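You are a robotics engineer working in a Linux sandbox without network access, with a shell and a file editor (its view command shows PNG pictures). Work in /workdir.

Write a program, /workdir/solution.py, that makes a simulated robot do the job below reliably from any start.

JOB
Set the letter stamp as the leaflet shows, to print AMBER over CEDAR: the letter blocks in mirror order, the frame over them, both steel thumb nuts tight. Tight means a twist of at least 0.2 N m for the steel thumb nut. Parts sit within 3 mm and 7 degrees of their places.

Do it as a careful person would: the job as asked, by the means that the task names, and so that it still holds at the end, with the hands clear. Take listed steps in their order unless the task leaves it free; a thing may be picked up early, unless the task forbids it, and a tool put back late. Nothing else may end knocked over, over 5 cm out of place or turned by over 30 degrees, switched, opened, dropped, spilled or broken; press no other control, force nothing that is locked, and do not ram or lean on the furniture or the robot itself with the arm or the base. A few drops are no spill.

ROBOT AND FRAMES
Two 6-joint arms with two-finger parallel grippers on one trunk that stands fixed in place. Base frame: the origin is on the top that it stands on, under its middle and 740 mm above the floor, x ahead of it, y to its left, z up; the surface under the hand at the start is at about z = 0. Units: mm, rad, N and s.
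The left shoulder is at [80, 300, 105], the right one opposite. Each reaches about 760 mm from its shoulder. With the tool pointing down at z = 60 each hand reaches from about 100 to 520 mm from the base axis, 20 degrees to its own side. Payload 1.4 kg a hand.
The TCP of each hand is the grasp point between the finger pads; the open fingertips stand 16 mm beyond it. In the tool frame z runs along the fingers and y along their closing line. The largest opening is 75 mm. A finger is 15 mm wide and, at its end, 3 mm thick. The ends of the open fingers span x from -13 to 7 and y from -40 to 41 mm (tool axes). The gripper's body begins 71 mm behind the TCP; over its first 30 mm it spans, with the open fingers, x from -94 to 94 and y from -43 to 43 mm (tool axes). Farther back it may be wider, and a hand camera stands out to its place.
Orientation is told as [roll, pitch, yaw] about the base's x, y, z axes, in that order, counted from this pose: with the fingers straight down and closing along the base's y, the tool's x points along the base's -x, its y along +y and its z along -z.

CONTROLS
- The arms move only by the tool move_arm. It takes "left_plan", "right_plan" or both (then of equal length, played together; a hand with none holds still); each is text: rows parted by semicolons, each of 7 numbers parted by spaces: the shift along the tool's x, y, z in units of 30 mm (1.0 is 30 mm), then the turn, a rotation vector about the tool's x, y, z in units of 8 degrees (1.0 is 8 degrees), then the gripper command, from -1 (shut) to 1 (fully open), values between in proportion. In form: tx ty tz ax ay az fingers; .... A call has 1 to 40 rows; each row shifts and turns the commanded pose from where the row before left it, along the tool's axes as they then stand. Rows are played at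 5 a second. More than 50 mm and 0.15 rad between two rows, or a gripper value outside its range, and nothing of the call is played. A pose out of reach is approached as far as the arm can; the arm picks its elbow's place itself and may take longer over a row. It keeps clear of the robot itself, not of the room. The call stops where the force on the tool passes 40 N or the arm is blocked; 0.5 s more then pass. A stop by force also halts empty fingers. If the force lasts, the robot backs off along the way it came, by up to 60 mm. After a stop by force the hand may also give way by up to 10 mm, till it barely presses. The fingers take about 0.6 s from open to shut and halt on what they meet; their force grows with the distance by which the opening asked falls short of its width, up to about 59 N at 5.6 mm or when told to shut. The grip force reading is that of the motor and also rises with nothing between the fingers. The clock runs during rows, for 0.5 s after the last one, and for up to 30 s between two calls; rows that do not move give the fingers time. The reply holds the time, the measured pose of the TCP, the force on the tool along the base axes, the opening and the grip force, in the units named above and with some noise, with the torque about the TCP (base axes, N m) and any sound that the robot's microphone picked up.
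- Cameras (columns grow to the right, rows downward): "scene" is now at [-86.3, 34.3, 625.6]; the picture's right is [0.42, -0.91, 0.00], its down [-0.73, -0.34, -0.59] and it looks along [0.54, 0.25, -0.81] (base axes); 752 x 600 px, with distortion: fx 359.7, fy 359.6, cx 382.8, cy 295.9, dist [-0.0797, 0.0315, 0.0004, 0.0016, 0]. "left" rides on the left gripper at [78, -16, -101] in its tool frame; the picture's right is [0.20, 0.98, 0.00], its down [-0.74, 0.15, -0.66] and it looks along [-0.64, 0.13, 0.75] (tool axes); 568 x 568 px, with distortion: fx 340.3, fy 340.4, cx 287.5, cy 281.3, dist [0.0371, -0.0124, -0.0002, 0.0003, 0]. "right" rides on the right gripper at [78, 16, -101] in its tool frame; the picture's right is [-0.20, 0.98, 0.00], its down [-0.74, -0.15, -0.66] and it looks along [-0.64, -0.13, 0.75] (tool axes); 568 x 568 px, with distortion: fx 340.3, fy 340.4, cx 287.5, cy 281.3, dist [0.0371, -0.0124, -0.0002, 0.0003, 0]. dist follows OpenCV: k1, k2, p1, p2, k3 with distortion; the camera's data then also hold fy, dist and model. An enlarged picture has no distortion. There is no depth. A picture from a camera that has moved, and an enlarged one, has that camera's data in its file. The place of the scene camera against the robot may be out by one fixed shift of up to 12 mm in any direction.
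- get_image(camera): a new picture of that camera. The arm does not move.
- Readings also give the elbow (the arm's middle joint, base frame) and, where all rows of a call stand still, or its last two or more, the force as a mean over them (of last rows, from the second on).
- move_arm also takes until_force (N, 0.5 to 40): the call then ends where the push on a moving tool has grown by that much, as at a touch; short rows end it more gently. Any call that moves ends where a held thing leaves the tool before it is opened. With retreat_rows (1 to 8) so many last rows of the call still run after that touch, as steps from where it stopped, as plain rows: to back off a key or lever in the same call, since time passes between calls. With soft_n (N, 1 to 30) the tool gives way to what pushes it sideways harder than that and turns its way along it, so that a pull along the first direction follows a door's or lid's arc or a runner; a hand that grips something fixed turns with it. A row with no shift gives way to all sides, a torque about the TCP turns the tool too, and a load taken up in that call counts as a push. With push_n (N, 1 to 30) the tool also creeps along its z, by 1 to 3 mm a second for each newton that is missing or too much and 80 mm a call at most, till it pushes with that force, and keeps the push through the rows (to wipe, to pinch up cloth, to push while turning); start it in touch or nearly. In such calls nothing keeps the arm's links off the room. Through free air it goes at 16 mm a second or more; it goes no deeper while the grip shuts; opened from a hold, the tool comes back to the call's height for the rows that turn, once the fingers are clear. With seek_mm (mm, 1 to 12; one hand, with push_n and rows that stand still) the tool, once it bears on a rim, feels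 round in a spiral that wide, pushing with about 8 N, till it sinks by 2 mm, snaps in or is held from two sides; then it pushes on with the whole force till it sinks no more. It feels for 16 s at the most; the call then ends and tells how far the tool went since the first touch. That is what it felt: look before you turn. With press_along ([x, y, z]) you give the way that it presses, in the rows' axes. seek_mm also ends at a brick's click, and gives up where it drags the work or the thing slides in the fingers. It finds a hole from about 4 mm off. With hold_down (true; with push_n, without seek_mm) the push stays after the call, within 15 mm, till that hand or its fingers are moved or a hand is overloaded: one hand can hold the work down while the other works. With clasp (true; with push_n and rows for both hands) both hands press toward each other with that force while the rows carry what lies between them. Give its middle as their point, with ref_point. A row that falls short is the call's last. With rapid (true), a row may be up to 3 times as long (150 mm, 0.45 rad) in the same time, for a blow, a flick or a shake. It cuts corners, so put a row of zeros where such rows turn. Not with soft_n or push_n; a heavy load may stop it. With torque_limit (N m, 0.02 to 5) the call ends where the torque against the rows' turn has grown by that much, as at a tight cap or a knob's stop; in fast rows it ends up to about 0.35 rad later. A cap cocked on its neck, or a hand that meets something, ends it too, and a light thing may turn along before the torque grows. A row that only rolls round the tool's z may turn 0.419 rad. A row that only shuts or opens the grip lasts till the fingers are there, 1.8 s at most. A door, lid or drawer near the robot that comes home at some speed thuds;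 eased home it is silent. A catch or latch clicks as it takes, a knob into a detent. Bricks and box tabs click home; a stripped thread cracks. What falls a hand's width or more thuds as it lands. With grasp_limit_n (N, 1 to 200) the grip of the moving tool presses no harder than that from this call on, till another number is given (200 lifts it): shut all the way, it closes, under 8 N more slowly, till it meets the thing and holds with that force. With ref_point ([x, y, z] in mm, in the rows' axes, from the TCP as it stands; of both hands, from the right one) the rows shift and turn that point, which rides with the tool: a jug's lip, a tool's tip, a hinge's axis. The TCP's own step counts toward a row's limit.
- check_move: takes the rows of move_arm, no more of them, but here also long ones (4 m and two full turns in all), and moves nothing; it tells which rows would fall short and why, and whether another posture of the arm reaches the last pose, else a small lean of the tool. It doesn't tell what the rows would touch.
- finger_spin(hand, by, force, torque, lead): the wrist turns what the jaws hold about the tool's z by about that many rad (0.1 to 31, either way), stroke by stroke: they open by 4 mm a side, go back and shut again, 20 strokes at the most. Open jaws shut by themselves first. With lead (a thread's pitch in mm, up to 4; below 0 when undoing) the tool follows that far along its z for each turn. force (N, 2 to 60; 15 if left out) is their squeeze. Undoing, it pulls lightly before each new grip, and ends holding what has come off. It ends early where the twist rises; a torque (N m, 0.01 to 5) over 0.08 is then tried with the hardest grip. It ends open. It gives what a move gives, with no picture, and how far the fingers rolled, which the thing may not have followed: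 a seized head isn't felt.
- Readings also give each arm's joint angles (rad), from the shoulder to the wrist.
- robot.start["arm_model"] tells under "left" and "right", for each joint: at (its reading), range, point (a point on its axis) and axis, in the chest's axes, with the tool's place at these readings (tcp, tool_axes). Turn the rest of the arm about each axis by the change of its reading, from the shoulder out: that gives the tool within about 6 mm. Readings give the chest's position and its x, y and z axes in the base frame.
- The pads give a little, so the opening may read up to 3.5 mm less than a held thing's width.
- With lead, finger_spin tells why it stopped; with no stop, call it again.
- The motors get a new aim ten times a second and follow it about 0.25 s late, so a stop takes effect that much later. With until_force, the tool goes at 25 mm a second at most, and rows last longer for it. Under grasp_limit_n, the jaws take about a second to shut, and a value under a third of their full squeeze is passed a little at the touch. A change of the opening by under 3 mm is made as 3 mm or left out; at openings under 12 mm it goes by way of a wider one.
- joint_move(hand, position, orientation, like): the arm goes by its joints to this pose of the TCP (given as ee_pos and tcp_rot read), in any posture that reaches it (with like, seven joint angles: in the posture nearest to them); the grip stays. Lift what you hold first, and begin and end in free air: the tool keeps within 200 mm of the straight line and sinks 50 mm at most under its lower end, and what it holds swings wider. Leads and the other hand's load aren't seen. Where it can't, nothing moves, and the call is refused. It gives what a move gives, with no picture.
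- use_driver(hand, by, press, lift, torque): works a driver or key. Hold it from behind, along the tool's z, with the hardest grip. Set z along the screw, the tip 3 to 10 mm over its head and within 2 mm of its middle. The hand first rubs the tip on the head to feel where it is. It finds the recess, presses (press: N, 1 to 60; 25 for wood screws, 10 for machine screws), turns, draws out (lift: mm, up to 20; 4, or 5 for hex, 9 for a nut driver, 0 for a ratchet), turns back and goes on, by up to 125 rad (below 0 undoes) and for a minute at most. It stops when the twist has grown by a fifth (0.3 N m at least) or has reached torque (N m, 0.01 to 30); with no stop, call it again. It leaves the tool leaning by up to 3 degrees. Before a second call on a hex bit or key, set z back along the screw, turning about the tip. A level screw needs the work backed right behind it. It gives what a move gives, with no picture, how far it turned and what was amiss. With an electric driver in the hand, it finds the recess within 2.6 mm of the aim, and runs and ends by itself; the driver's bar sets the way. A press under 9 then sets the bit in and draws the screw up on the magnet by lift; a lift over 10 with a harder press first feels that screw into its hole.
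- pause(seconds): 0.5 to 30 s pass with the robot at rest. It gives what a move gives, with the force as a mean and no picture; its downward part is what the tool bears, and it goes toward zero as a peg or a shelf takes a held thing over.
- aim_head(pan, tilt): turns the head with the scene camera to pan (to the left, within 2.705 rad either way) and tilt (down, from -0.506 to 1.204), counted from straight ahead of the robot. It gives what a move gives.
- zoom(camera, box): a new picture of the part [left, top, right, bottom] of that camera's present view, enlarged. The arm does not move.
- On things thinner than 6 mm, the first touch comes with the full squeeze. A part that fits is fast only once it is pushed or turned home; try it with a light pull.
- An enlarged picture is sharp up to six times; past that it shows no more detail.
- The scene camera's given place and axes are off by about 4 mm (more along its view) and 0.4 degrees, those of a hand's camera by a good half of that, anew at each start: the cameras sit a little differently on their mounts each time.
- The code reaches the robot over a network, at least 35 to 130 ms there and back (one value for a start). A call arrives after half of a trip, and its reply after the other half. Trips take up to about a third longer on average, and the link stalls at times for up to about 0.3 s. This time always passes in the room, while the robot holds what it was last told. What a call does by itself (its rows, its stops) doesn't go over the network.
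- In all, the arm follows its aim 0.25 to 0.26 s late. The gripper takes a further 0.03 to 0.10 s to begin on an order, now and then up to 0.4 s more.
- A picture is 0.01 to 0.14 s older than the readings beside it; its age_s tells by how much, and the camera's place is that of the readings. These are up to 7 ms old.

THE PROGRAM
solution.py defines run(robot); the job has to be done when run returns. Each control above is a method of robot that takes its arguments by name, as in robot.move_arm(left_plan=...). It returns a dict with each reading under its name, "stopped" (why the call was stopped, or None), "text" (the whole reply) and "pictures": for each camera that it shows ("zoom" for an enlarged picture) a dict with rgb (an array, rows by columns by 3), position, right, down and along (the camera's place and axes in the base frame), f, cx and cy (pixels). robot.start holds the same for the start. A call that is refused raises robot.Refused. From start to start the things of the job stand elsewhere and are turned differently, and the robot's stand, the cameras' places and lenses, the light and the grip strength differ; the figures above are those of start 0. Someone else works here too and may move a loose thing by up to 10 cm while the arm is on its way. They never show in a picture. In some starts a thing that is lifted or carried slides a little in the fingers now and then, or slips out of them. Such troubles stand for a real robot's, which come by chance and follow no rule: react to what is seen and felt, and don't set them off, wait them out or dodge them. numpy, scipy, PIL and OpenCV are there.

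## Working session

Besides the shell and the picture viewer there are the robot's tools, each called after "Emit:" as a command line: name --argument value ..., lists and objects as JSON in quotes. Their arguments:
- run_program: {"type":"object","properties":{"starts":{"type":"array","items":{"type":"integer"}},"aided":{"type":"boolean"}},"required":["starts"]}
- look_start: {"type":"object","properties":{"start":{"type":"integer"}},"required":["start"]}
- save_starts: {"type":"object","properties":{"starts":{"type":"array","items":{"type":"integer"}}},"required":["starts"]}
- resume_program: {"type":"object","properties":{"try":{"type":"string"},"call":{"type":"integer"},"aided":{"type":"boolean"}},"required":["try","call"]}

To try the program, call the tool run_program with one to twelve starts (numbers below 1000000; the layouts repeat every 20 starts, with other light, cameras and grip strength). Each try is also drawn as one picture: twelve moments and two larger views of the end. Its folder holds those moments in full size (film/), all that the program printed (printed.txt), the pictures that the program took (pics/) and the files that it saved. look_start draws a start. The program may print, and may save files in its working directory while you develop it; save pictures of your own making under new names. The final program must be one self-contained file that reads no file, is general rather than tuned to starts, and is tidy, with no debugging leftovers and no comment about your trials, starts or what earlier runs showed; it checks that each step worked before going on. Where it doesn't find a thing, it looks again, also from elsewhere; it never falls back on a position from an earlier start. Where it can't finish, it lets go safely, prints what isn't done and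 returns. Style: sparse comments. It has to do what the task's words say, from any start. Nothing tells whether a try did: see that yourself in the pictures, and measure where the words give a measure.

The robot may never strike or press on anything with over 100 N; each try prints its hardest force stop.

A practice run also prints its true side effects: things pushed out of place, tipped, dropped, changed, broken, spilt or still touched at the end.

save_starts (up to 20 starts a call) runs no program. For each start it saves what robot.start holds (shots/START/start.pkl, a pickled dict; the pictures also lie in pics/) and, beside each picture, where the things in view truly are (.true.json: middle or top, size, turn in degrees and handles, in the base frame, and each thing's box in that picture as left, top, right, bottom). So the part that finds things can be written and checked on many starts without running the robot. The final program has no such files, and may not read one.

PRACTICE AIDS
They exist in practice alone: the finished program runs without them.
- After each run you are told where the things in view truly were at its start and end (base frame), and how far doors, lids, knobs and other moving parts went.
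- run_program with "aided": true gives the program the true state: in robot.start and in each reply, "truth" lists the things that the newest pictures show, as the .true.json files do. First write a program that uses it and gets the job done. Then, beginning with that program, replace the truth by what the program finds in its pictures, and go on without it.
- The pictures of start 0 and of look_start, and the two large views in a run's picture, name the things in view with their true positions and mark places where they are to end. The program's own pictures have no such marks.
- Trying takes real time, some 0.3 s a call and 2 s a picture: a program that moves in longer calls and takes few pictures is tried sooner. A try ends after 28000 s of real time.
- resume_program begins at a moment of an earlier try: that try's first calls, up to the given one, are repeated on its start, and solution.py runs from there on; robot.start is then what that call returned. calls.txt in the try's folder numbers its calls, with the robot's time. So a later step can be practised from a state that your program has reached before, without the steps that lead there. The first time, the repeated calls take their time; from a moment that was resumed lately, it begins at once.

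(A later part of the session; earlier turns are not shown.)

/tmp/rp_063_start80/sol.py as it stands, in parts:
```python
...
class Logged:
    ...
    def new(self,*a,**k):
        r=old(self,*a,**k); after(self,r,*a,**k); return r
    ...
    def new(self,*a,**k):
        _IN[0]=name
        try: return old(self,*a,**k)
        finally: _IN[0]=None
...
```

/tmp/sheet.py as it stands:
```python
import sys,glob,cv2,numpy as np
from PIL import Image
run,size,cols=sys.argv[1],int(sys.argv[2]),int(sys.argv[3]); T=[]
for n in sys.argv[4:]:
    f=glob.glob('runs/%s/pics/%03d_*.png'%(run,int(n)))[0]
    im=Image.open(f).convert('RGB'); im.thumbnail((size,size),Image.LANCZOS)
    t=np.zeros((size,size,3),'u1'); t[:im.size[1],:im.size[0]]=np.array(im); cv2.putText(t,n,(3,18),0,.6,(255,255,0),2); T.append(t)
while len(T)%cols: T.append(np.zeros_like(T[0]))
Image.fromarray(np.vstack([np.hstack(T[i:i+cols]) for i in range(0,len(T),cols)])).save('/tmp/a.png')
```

View /tmp/a139.png

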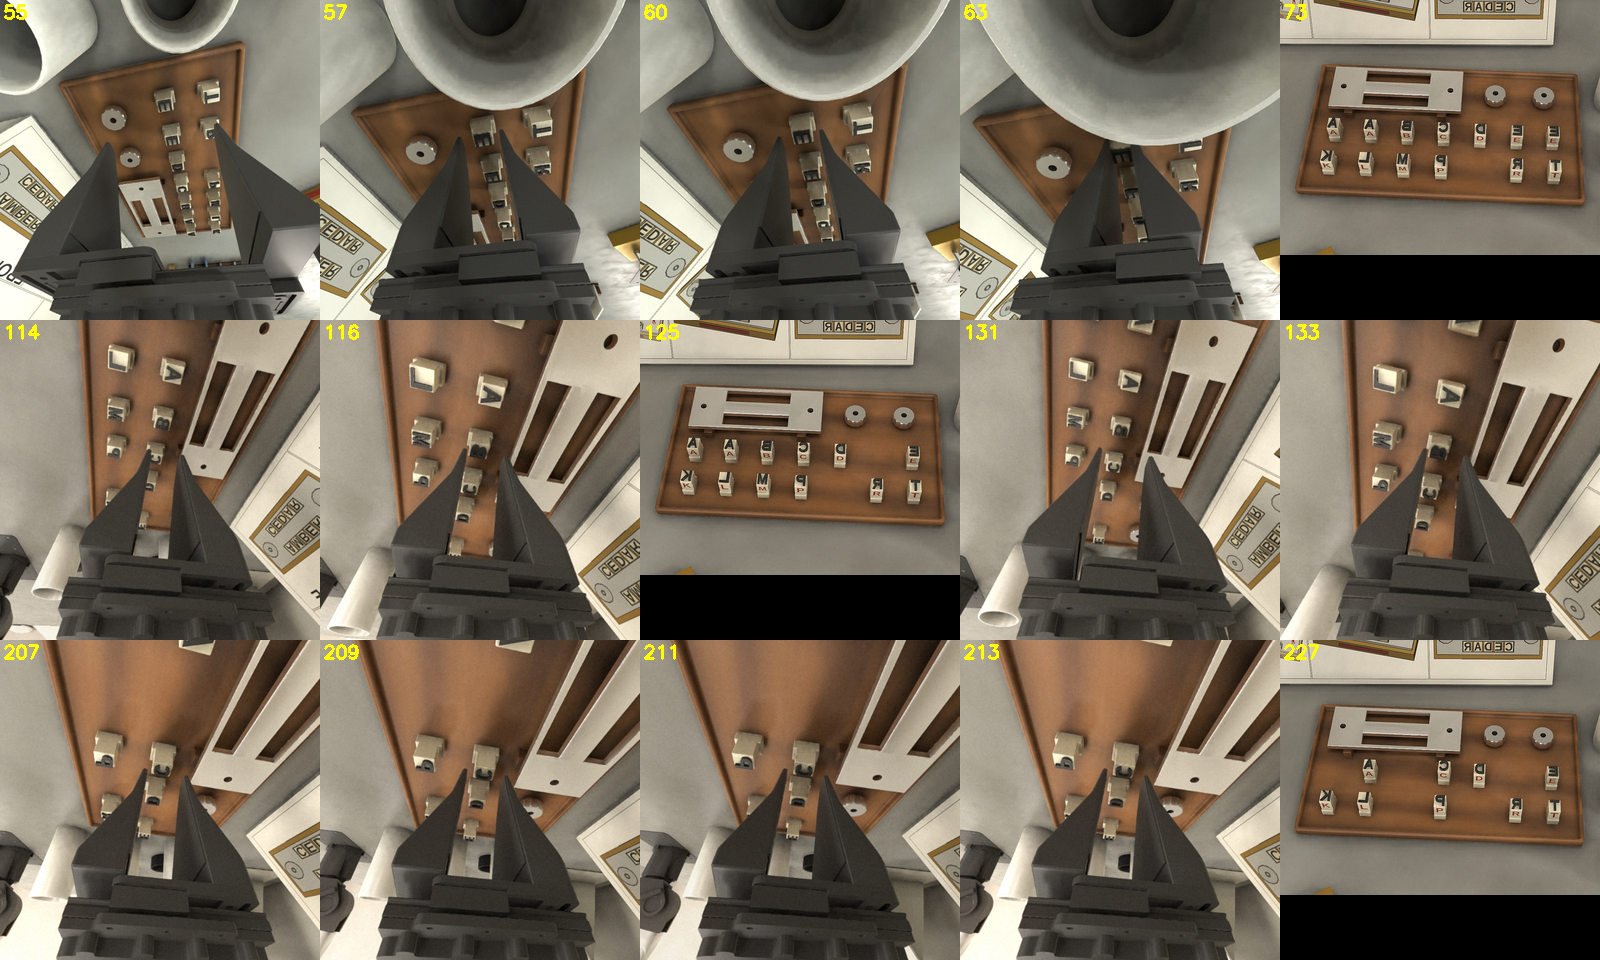

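```bash
cd /workdir && ./py /tmp/sheet.py 082_start124 320 5 255 257 260 269 270 304 308 310 315 320 && cp /tmp/a.png /tmp/a124.png; ./py /tmp/sheet.py 082_start157 320 5 216 218 221 230 231 235 238 242 246 272 && cp /tmp/a.png /tmp/a157.png; ./py -c "
from PIL import Image
a=Image.open('/tmp/a124.png');b=Image.open('/tmp/a157.png')
c=Image.new('RGB',(a.width,a.height+b.height));c.paste(a,(0,0));c.paste(b,(0,a.height));c.save('/tmp/ab.png')"; for r in 124 125 151 139 130; do echo == $r; ls runs/082_start$r/pics | grep -v zoom | grep png | sort -n | tail -22 | tr '\n' ' '; echo; done; sed -n 1975,2080p solution.py
```

```text
== 124
428_right.png 431_right.png 434_right.png 437_right.png 440_right.png 443_right.png 446_right.png 451_right.png 453_right.png 455_right.png 462_right.png 464_right.png 466_right.png 469_right.png 473_right.png 584_right.png 592_scene.png 598_right.png 600_right.png 603_right.png 607_right.png 792_scene.png 
== 125
322_left.png 326_left.png 327_left.png 330_left.png 333_left.png 336_left.png 341_left.png 343_left.png 350_left.png 352_left.png 354_left.png 357_left.png 361_left.png 377_right.png 490_right.png 498_scene.png 504_right.png 506_right.png 508_right.png 511_right.png 515_right.png 726_scene.png 
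== 151
306_right.png 309_right.png 312_right.png 315_right.png 321_right.png 324_left.png 326_left.png 333_left.png 336_right.png 338_right.png 341_right.png 344_right.png 349_right.png 368_left.png 508_right.png 510_right.png 517_scene.png 523_right.png 525_right.png 528_right.png 532_right.png 664_scene.png 
== 139
433_left.png 436_left.png 439_left.png 442_left.png 445_left.png 450_left.png 452_left.png 454_left.png 461_left.png 463_left.png 465_left.png 468_left.png 473_left.png 798_left.png 805_scene.png 811_right.png 813_right.png 815_right.png 818_right.png 822_right.png 857_left.png 1134_scene.png 
== 130
326_left.png 329_left.png 332_left.png 335_left.png 341_left.png 343_left.png 345_left.png 351_left.png 355_right.png 357_right.png 360_right.png 364_right.png 540_right.png 542_right.png 546_right.png 553_scene.png 559_right.png 561_right.png 563_right.png 566_right.png 570_right.png 687_scene.png 
        self.world.parts.remove(part)
        hand.set_opening(hand.width + 14, 4)
        hand.slide(40 * UP, 5)

    def stand_up(self, part):
        """Looks at a fallen part from a second side, then puts it in a free place, upright or nearer to that."""
        middle, options = part.T[:3, 3], []
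        for hand, yaw, lean in itertools.product(self.world.hands, range(0, 360, 15), (0, -14, 14)):
            T = pose(middle) @ Grip(0, 45, yaw, lean).T
            parallax = norm(np.cross(*((e - middle) / norm(e - middle) for e in (part.eye, apply(T, (78, 0, -101))))))
            options.append((self.planner.strain(hand, T, 10) + 10 * max(0., .65 - parallax) + abs(lean) / 14, hand, T))
        cost, hand, T = min(options, key=lambda option: option[0])
        if cost < math.inf:
            self.arrive(hand, T, part.base, 60)
            view = self.look(part.base, without=part)
            found = self.world.tumbled(part.name, view, part.T[:3, 3], 18, part)
            if not found:
                self.world.awkward.append(middle)
                raise Trouble('the %s is not where it was' % part.label)
            part.put(found[0][1])
        leg = self.planner.righting(part, self.hand)
        if not leg.hand:
            raise Trouble('no hand gets at the %s' % part.label)
        mark = self.world.nearest(leg.goal[:3, 3])
        stop = inv(mark.T) @ leg.goal
        self.take(leg.hand, part, leg.grip)
        self.set_down(part, mark, stop)

    def fetch(self, name, target, places, grips, any_grips):
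        """Takes a part in a grip that suits one of some places on a landmark; gives that part and place."""
        for _ in range(9):
            goals = [target.T @ place for place in places]
            legs = [(self.planner.route(p, goals, grips, any_grips, self.hand), p) for p in self.world.loose(name)]
            leg, part = min(legs, key=lambda c: c[0].cost, default=(Leg(), None))
            if not leg.hand:
                break
            mark, goal = part.base, inv(target.T if leg.last else part.base.T) @ leg.goal
            if self.call(leg.hand, part.T @ leg.grip.T, mark):
                continue
            self.take(leg.hand, part, leg.grip)
            if leg.last:
                return part, goal
            self.set_down(part, mark, goal)
        raise Trouble('no %s can be brought to the %s' % (label(name), target.name))

    # assembling

    def insert(self, part, entry, sink, tolerance, play):
        """Lowers the held part from the pose entry, where it first meets the holder, till it is seen to be in.
        Gives False if it doesn't go in or has slid by more than play in the fingers."""
        hand, clear = self.hand, 5 if part.name == 'frame' else 3
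        (rise, enough), aside = (20, 3) if part.name in LETTERS else (12, sink - 1.8), np.zeros(3)

        def goal(height):
            if part.name == 'frame':
                self.world.in_hand(part, hand.picture())
                self.look(self.holder, 'close')
            else:
                self.world.in_hand(part, self.look(self.holder, 'close'))
            return shifted(self.holder.T @ entry, aside + height * UP) @ inv(part.local)

        # The frame stops short of the holder, which it would hide from the camera.
        short = math.copysign(50, apply(inv(self.holder.T), self.tray.T[:3, 3])[1]) * (part.name == 'frame')
        self.lift_over(part, self.holder.T @ shifted(entry, (0, short, 23)))
        self.look(self.holder)
        hand.come_to(nudged(hand.aim, gap(goal(clear + 1), hand.T)), rise, 0)
        for offset in (0, 0, .9, -.9, 1.7, -1.7):
            aside = offset * hand.T[:3, 0] * (1, 1, 0)
            miss = self.settle(lambda: goal(clear), rise, tolerance)
            if miss[2] < -6:
                raise Trouble('something is in the way of the %s' % part.label)
            if part.slid() > play:
                break
            hover = hand.aim
            hand.slide((0, 0, miss[2] - clear - sink), 1.5, rest=1)
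            after = gap(goal(0), hand.T)
            if 1.5 < after[2] < sink - 1.5:
                hand.slide(-2.5 * UP, 1.5, rest=1)
                after = gap(goal(0), hand.T)
            if after[2] > enough:
                return True
            hand.come_to(nudged(hover, after * (1, 1, 0, 0, 0, 0) + miss * (0, 0, 1, 1, 1, 1)), rise, 0)
        return False

    def mount(self, name, entries, grips, any_grips, sink, tolerance, play):
        """Brings a part to one of the entries of its seat and sets it in by about sink mm."""
        for _ in range(3):
            part, entry = self.fetch(name, self.holder, entries, grips, any_grips)
            if self.insert(part, entry, sink, tolerance, play):
                return part
            self.set_down(part, *part.home)
        raise Trouble('the %s does not go into its place' % label(name))

    def leave(self, part, seat, opening):
        """Lets go of a part over its seat and checks that it sits there; gives the fit."""
        self.hand.set_opening(opening, 4)
        part.base, part.local, part.seat = self.holder, SEATS[seat][1], seat
        self.hand.slide(24 * UP, 5, rest=2)
        fit = self.world.check_seat(seat, self.look(self.holder, 'wide' if part.name == 'frame' else 'close', part))
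        if not self.world.seated(seat):
            raise Trouble('the %s does not sit in its place' % part.label)
        return fit

    def set_row(self, row):
        """Fills five pockets from one end, so that the fingers have a neighbour on one side only."""
        def cost(side):
```

View /tmp/ab.png

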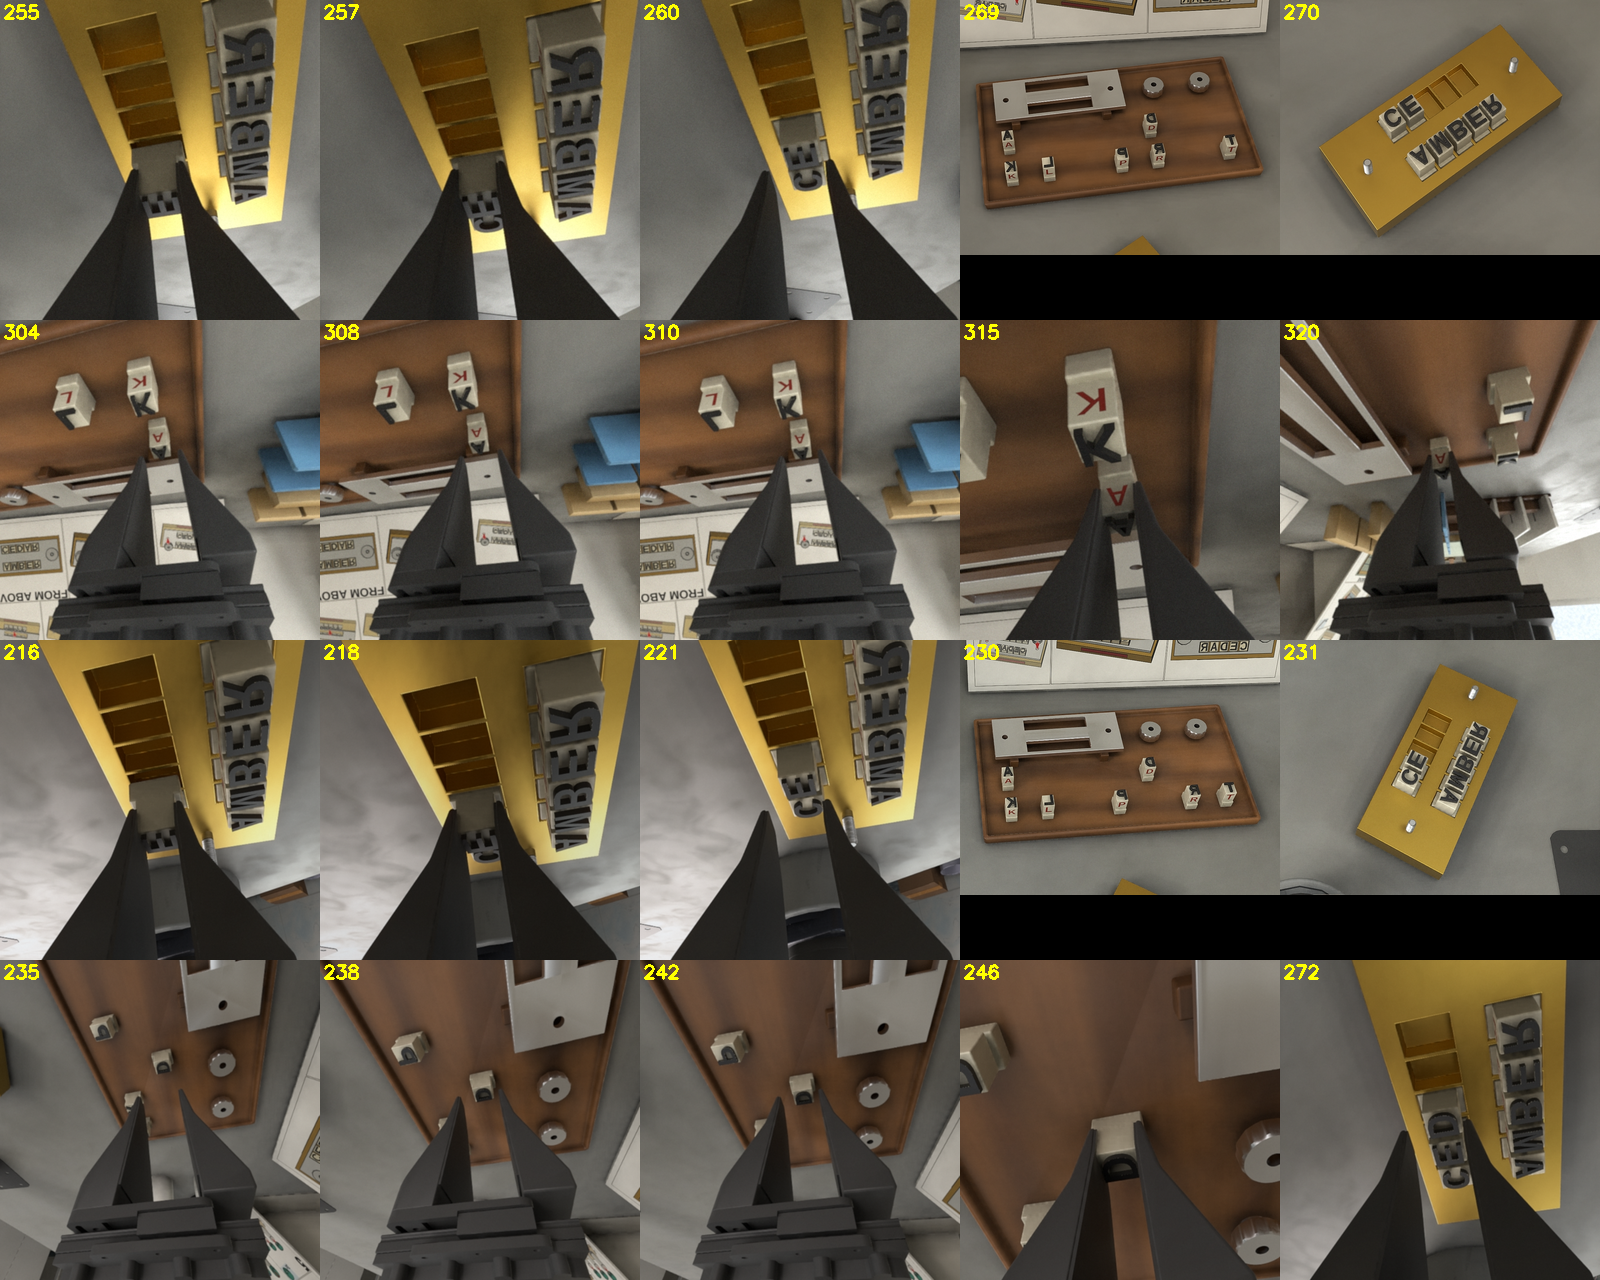

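```bash
cd /workdir && cat > /tmp/multi.py <<'E'
import glob,cv2,numpy as np
from PIL import Image
items=[(124,584),(124,593),(124,594),(125,490),(125,499),(125,500),(151,510),(151,518),(151,519),(139,798),(139,806),(139,807),(130,546),(130,554),(130,555)]
T=[];s=270
for r,n in items:
    f=glob.glob('runs/082_start%d/pics/%03d_*.png'%(r,n))[0]
    im=Image.open(f).convert('RGB'); im.thumbnail((s,s),Image.LANCZOS)
    t=np.zeros((s,s,3),'u1'); t[:im.size[1],:im.size[0]]=np.array(im); cv2.putText(t,'%d/%d'%(r,n),(3,18),0,.6,(255,255,0),2); T.append(t)
while len(T)%6: T.append(np.zeros_like(T[0]))
Image.fromarray(np.vstack([np.hstack(T[i:i+6]) for i in range(0,len(T),6)])).save('/tmp/m.png')
E
./py /tmp/multi.py; md5sum solution.py runs/082_start139/solution.py; grep -n "open(\|np.load\|imread\|pickle\|truth" solution.py
```

```text
b826711205f765953bd1a7bd8b988eb0  solution.py
b826711205f765953bd1a7bd8b988eb0  runs/082_start139/solution.py
1449:                if (sum(norm(T[:3, 3] - p) < 8 for p in tried) < (25 if part else 7) and self.in_the_open(T[:3, 3])
1615:    def in_the_open(self, point):
```

View /tmp/m.png

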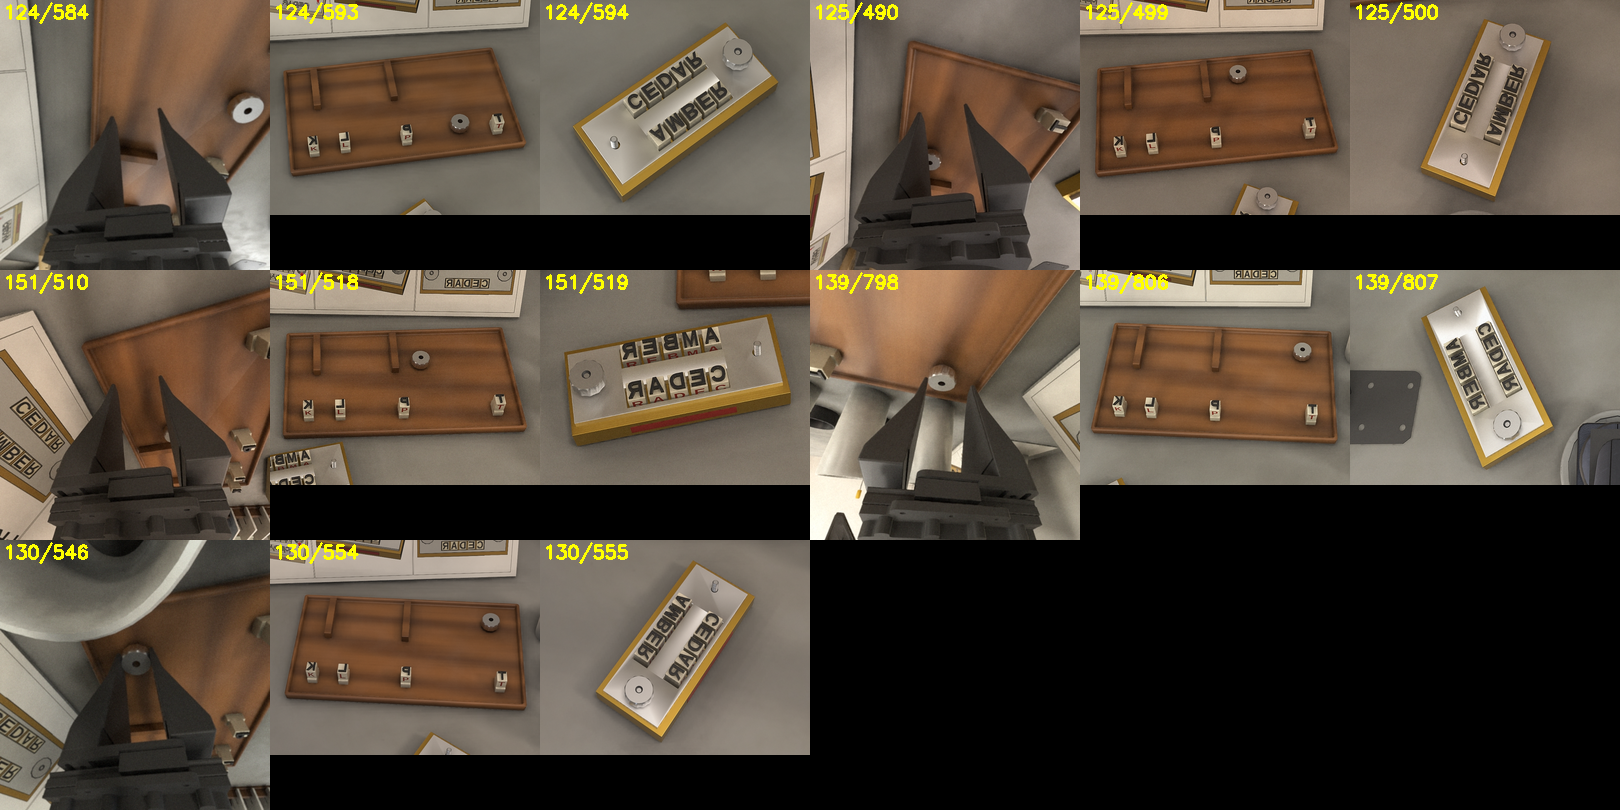

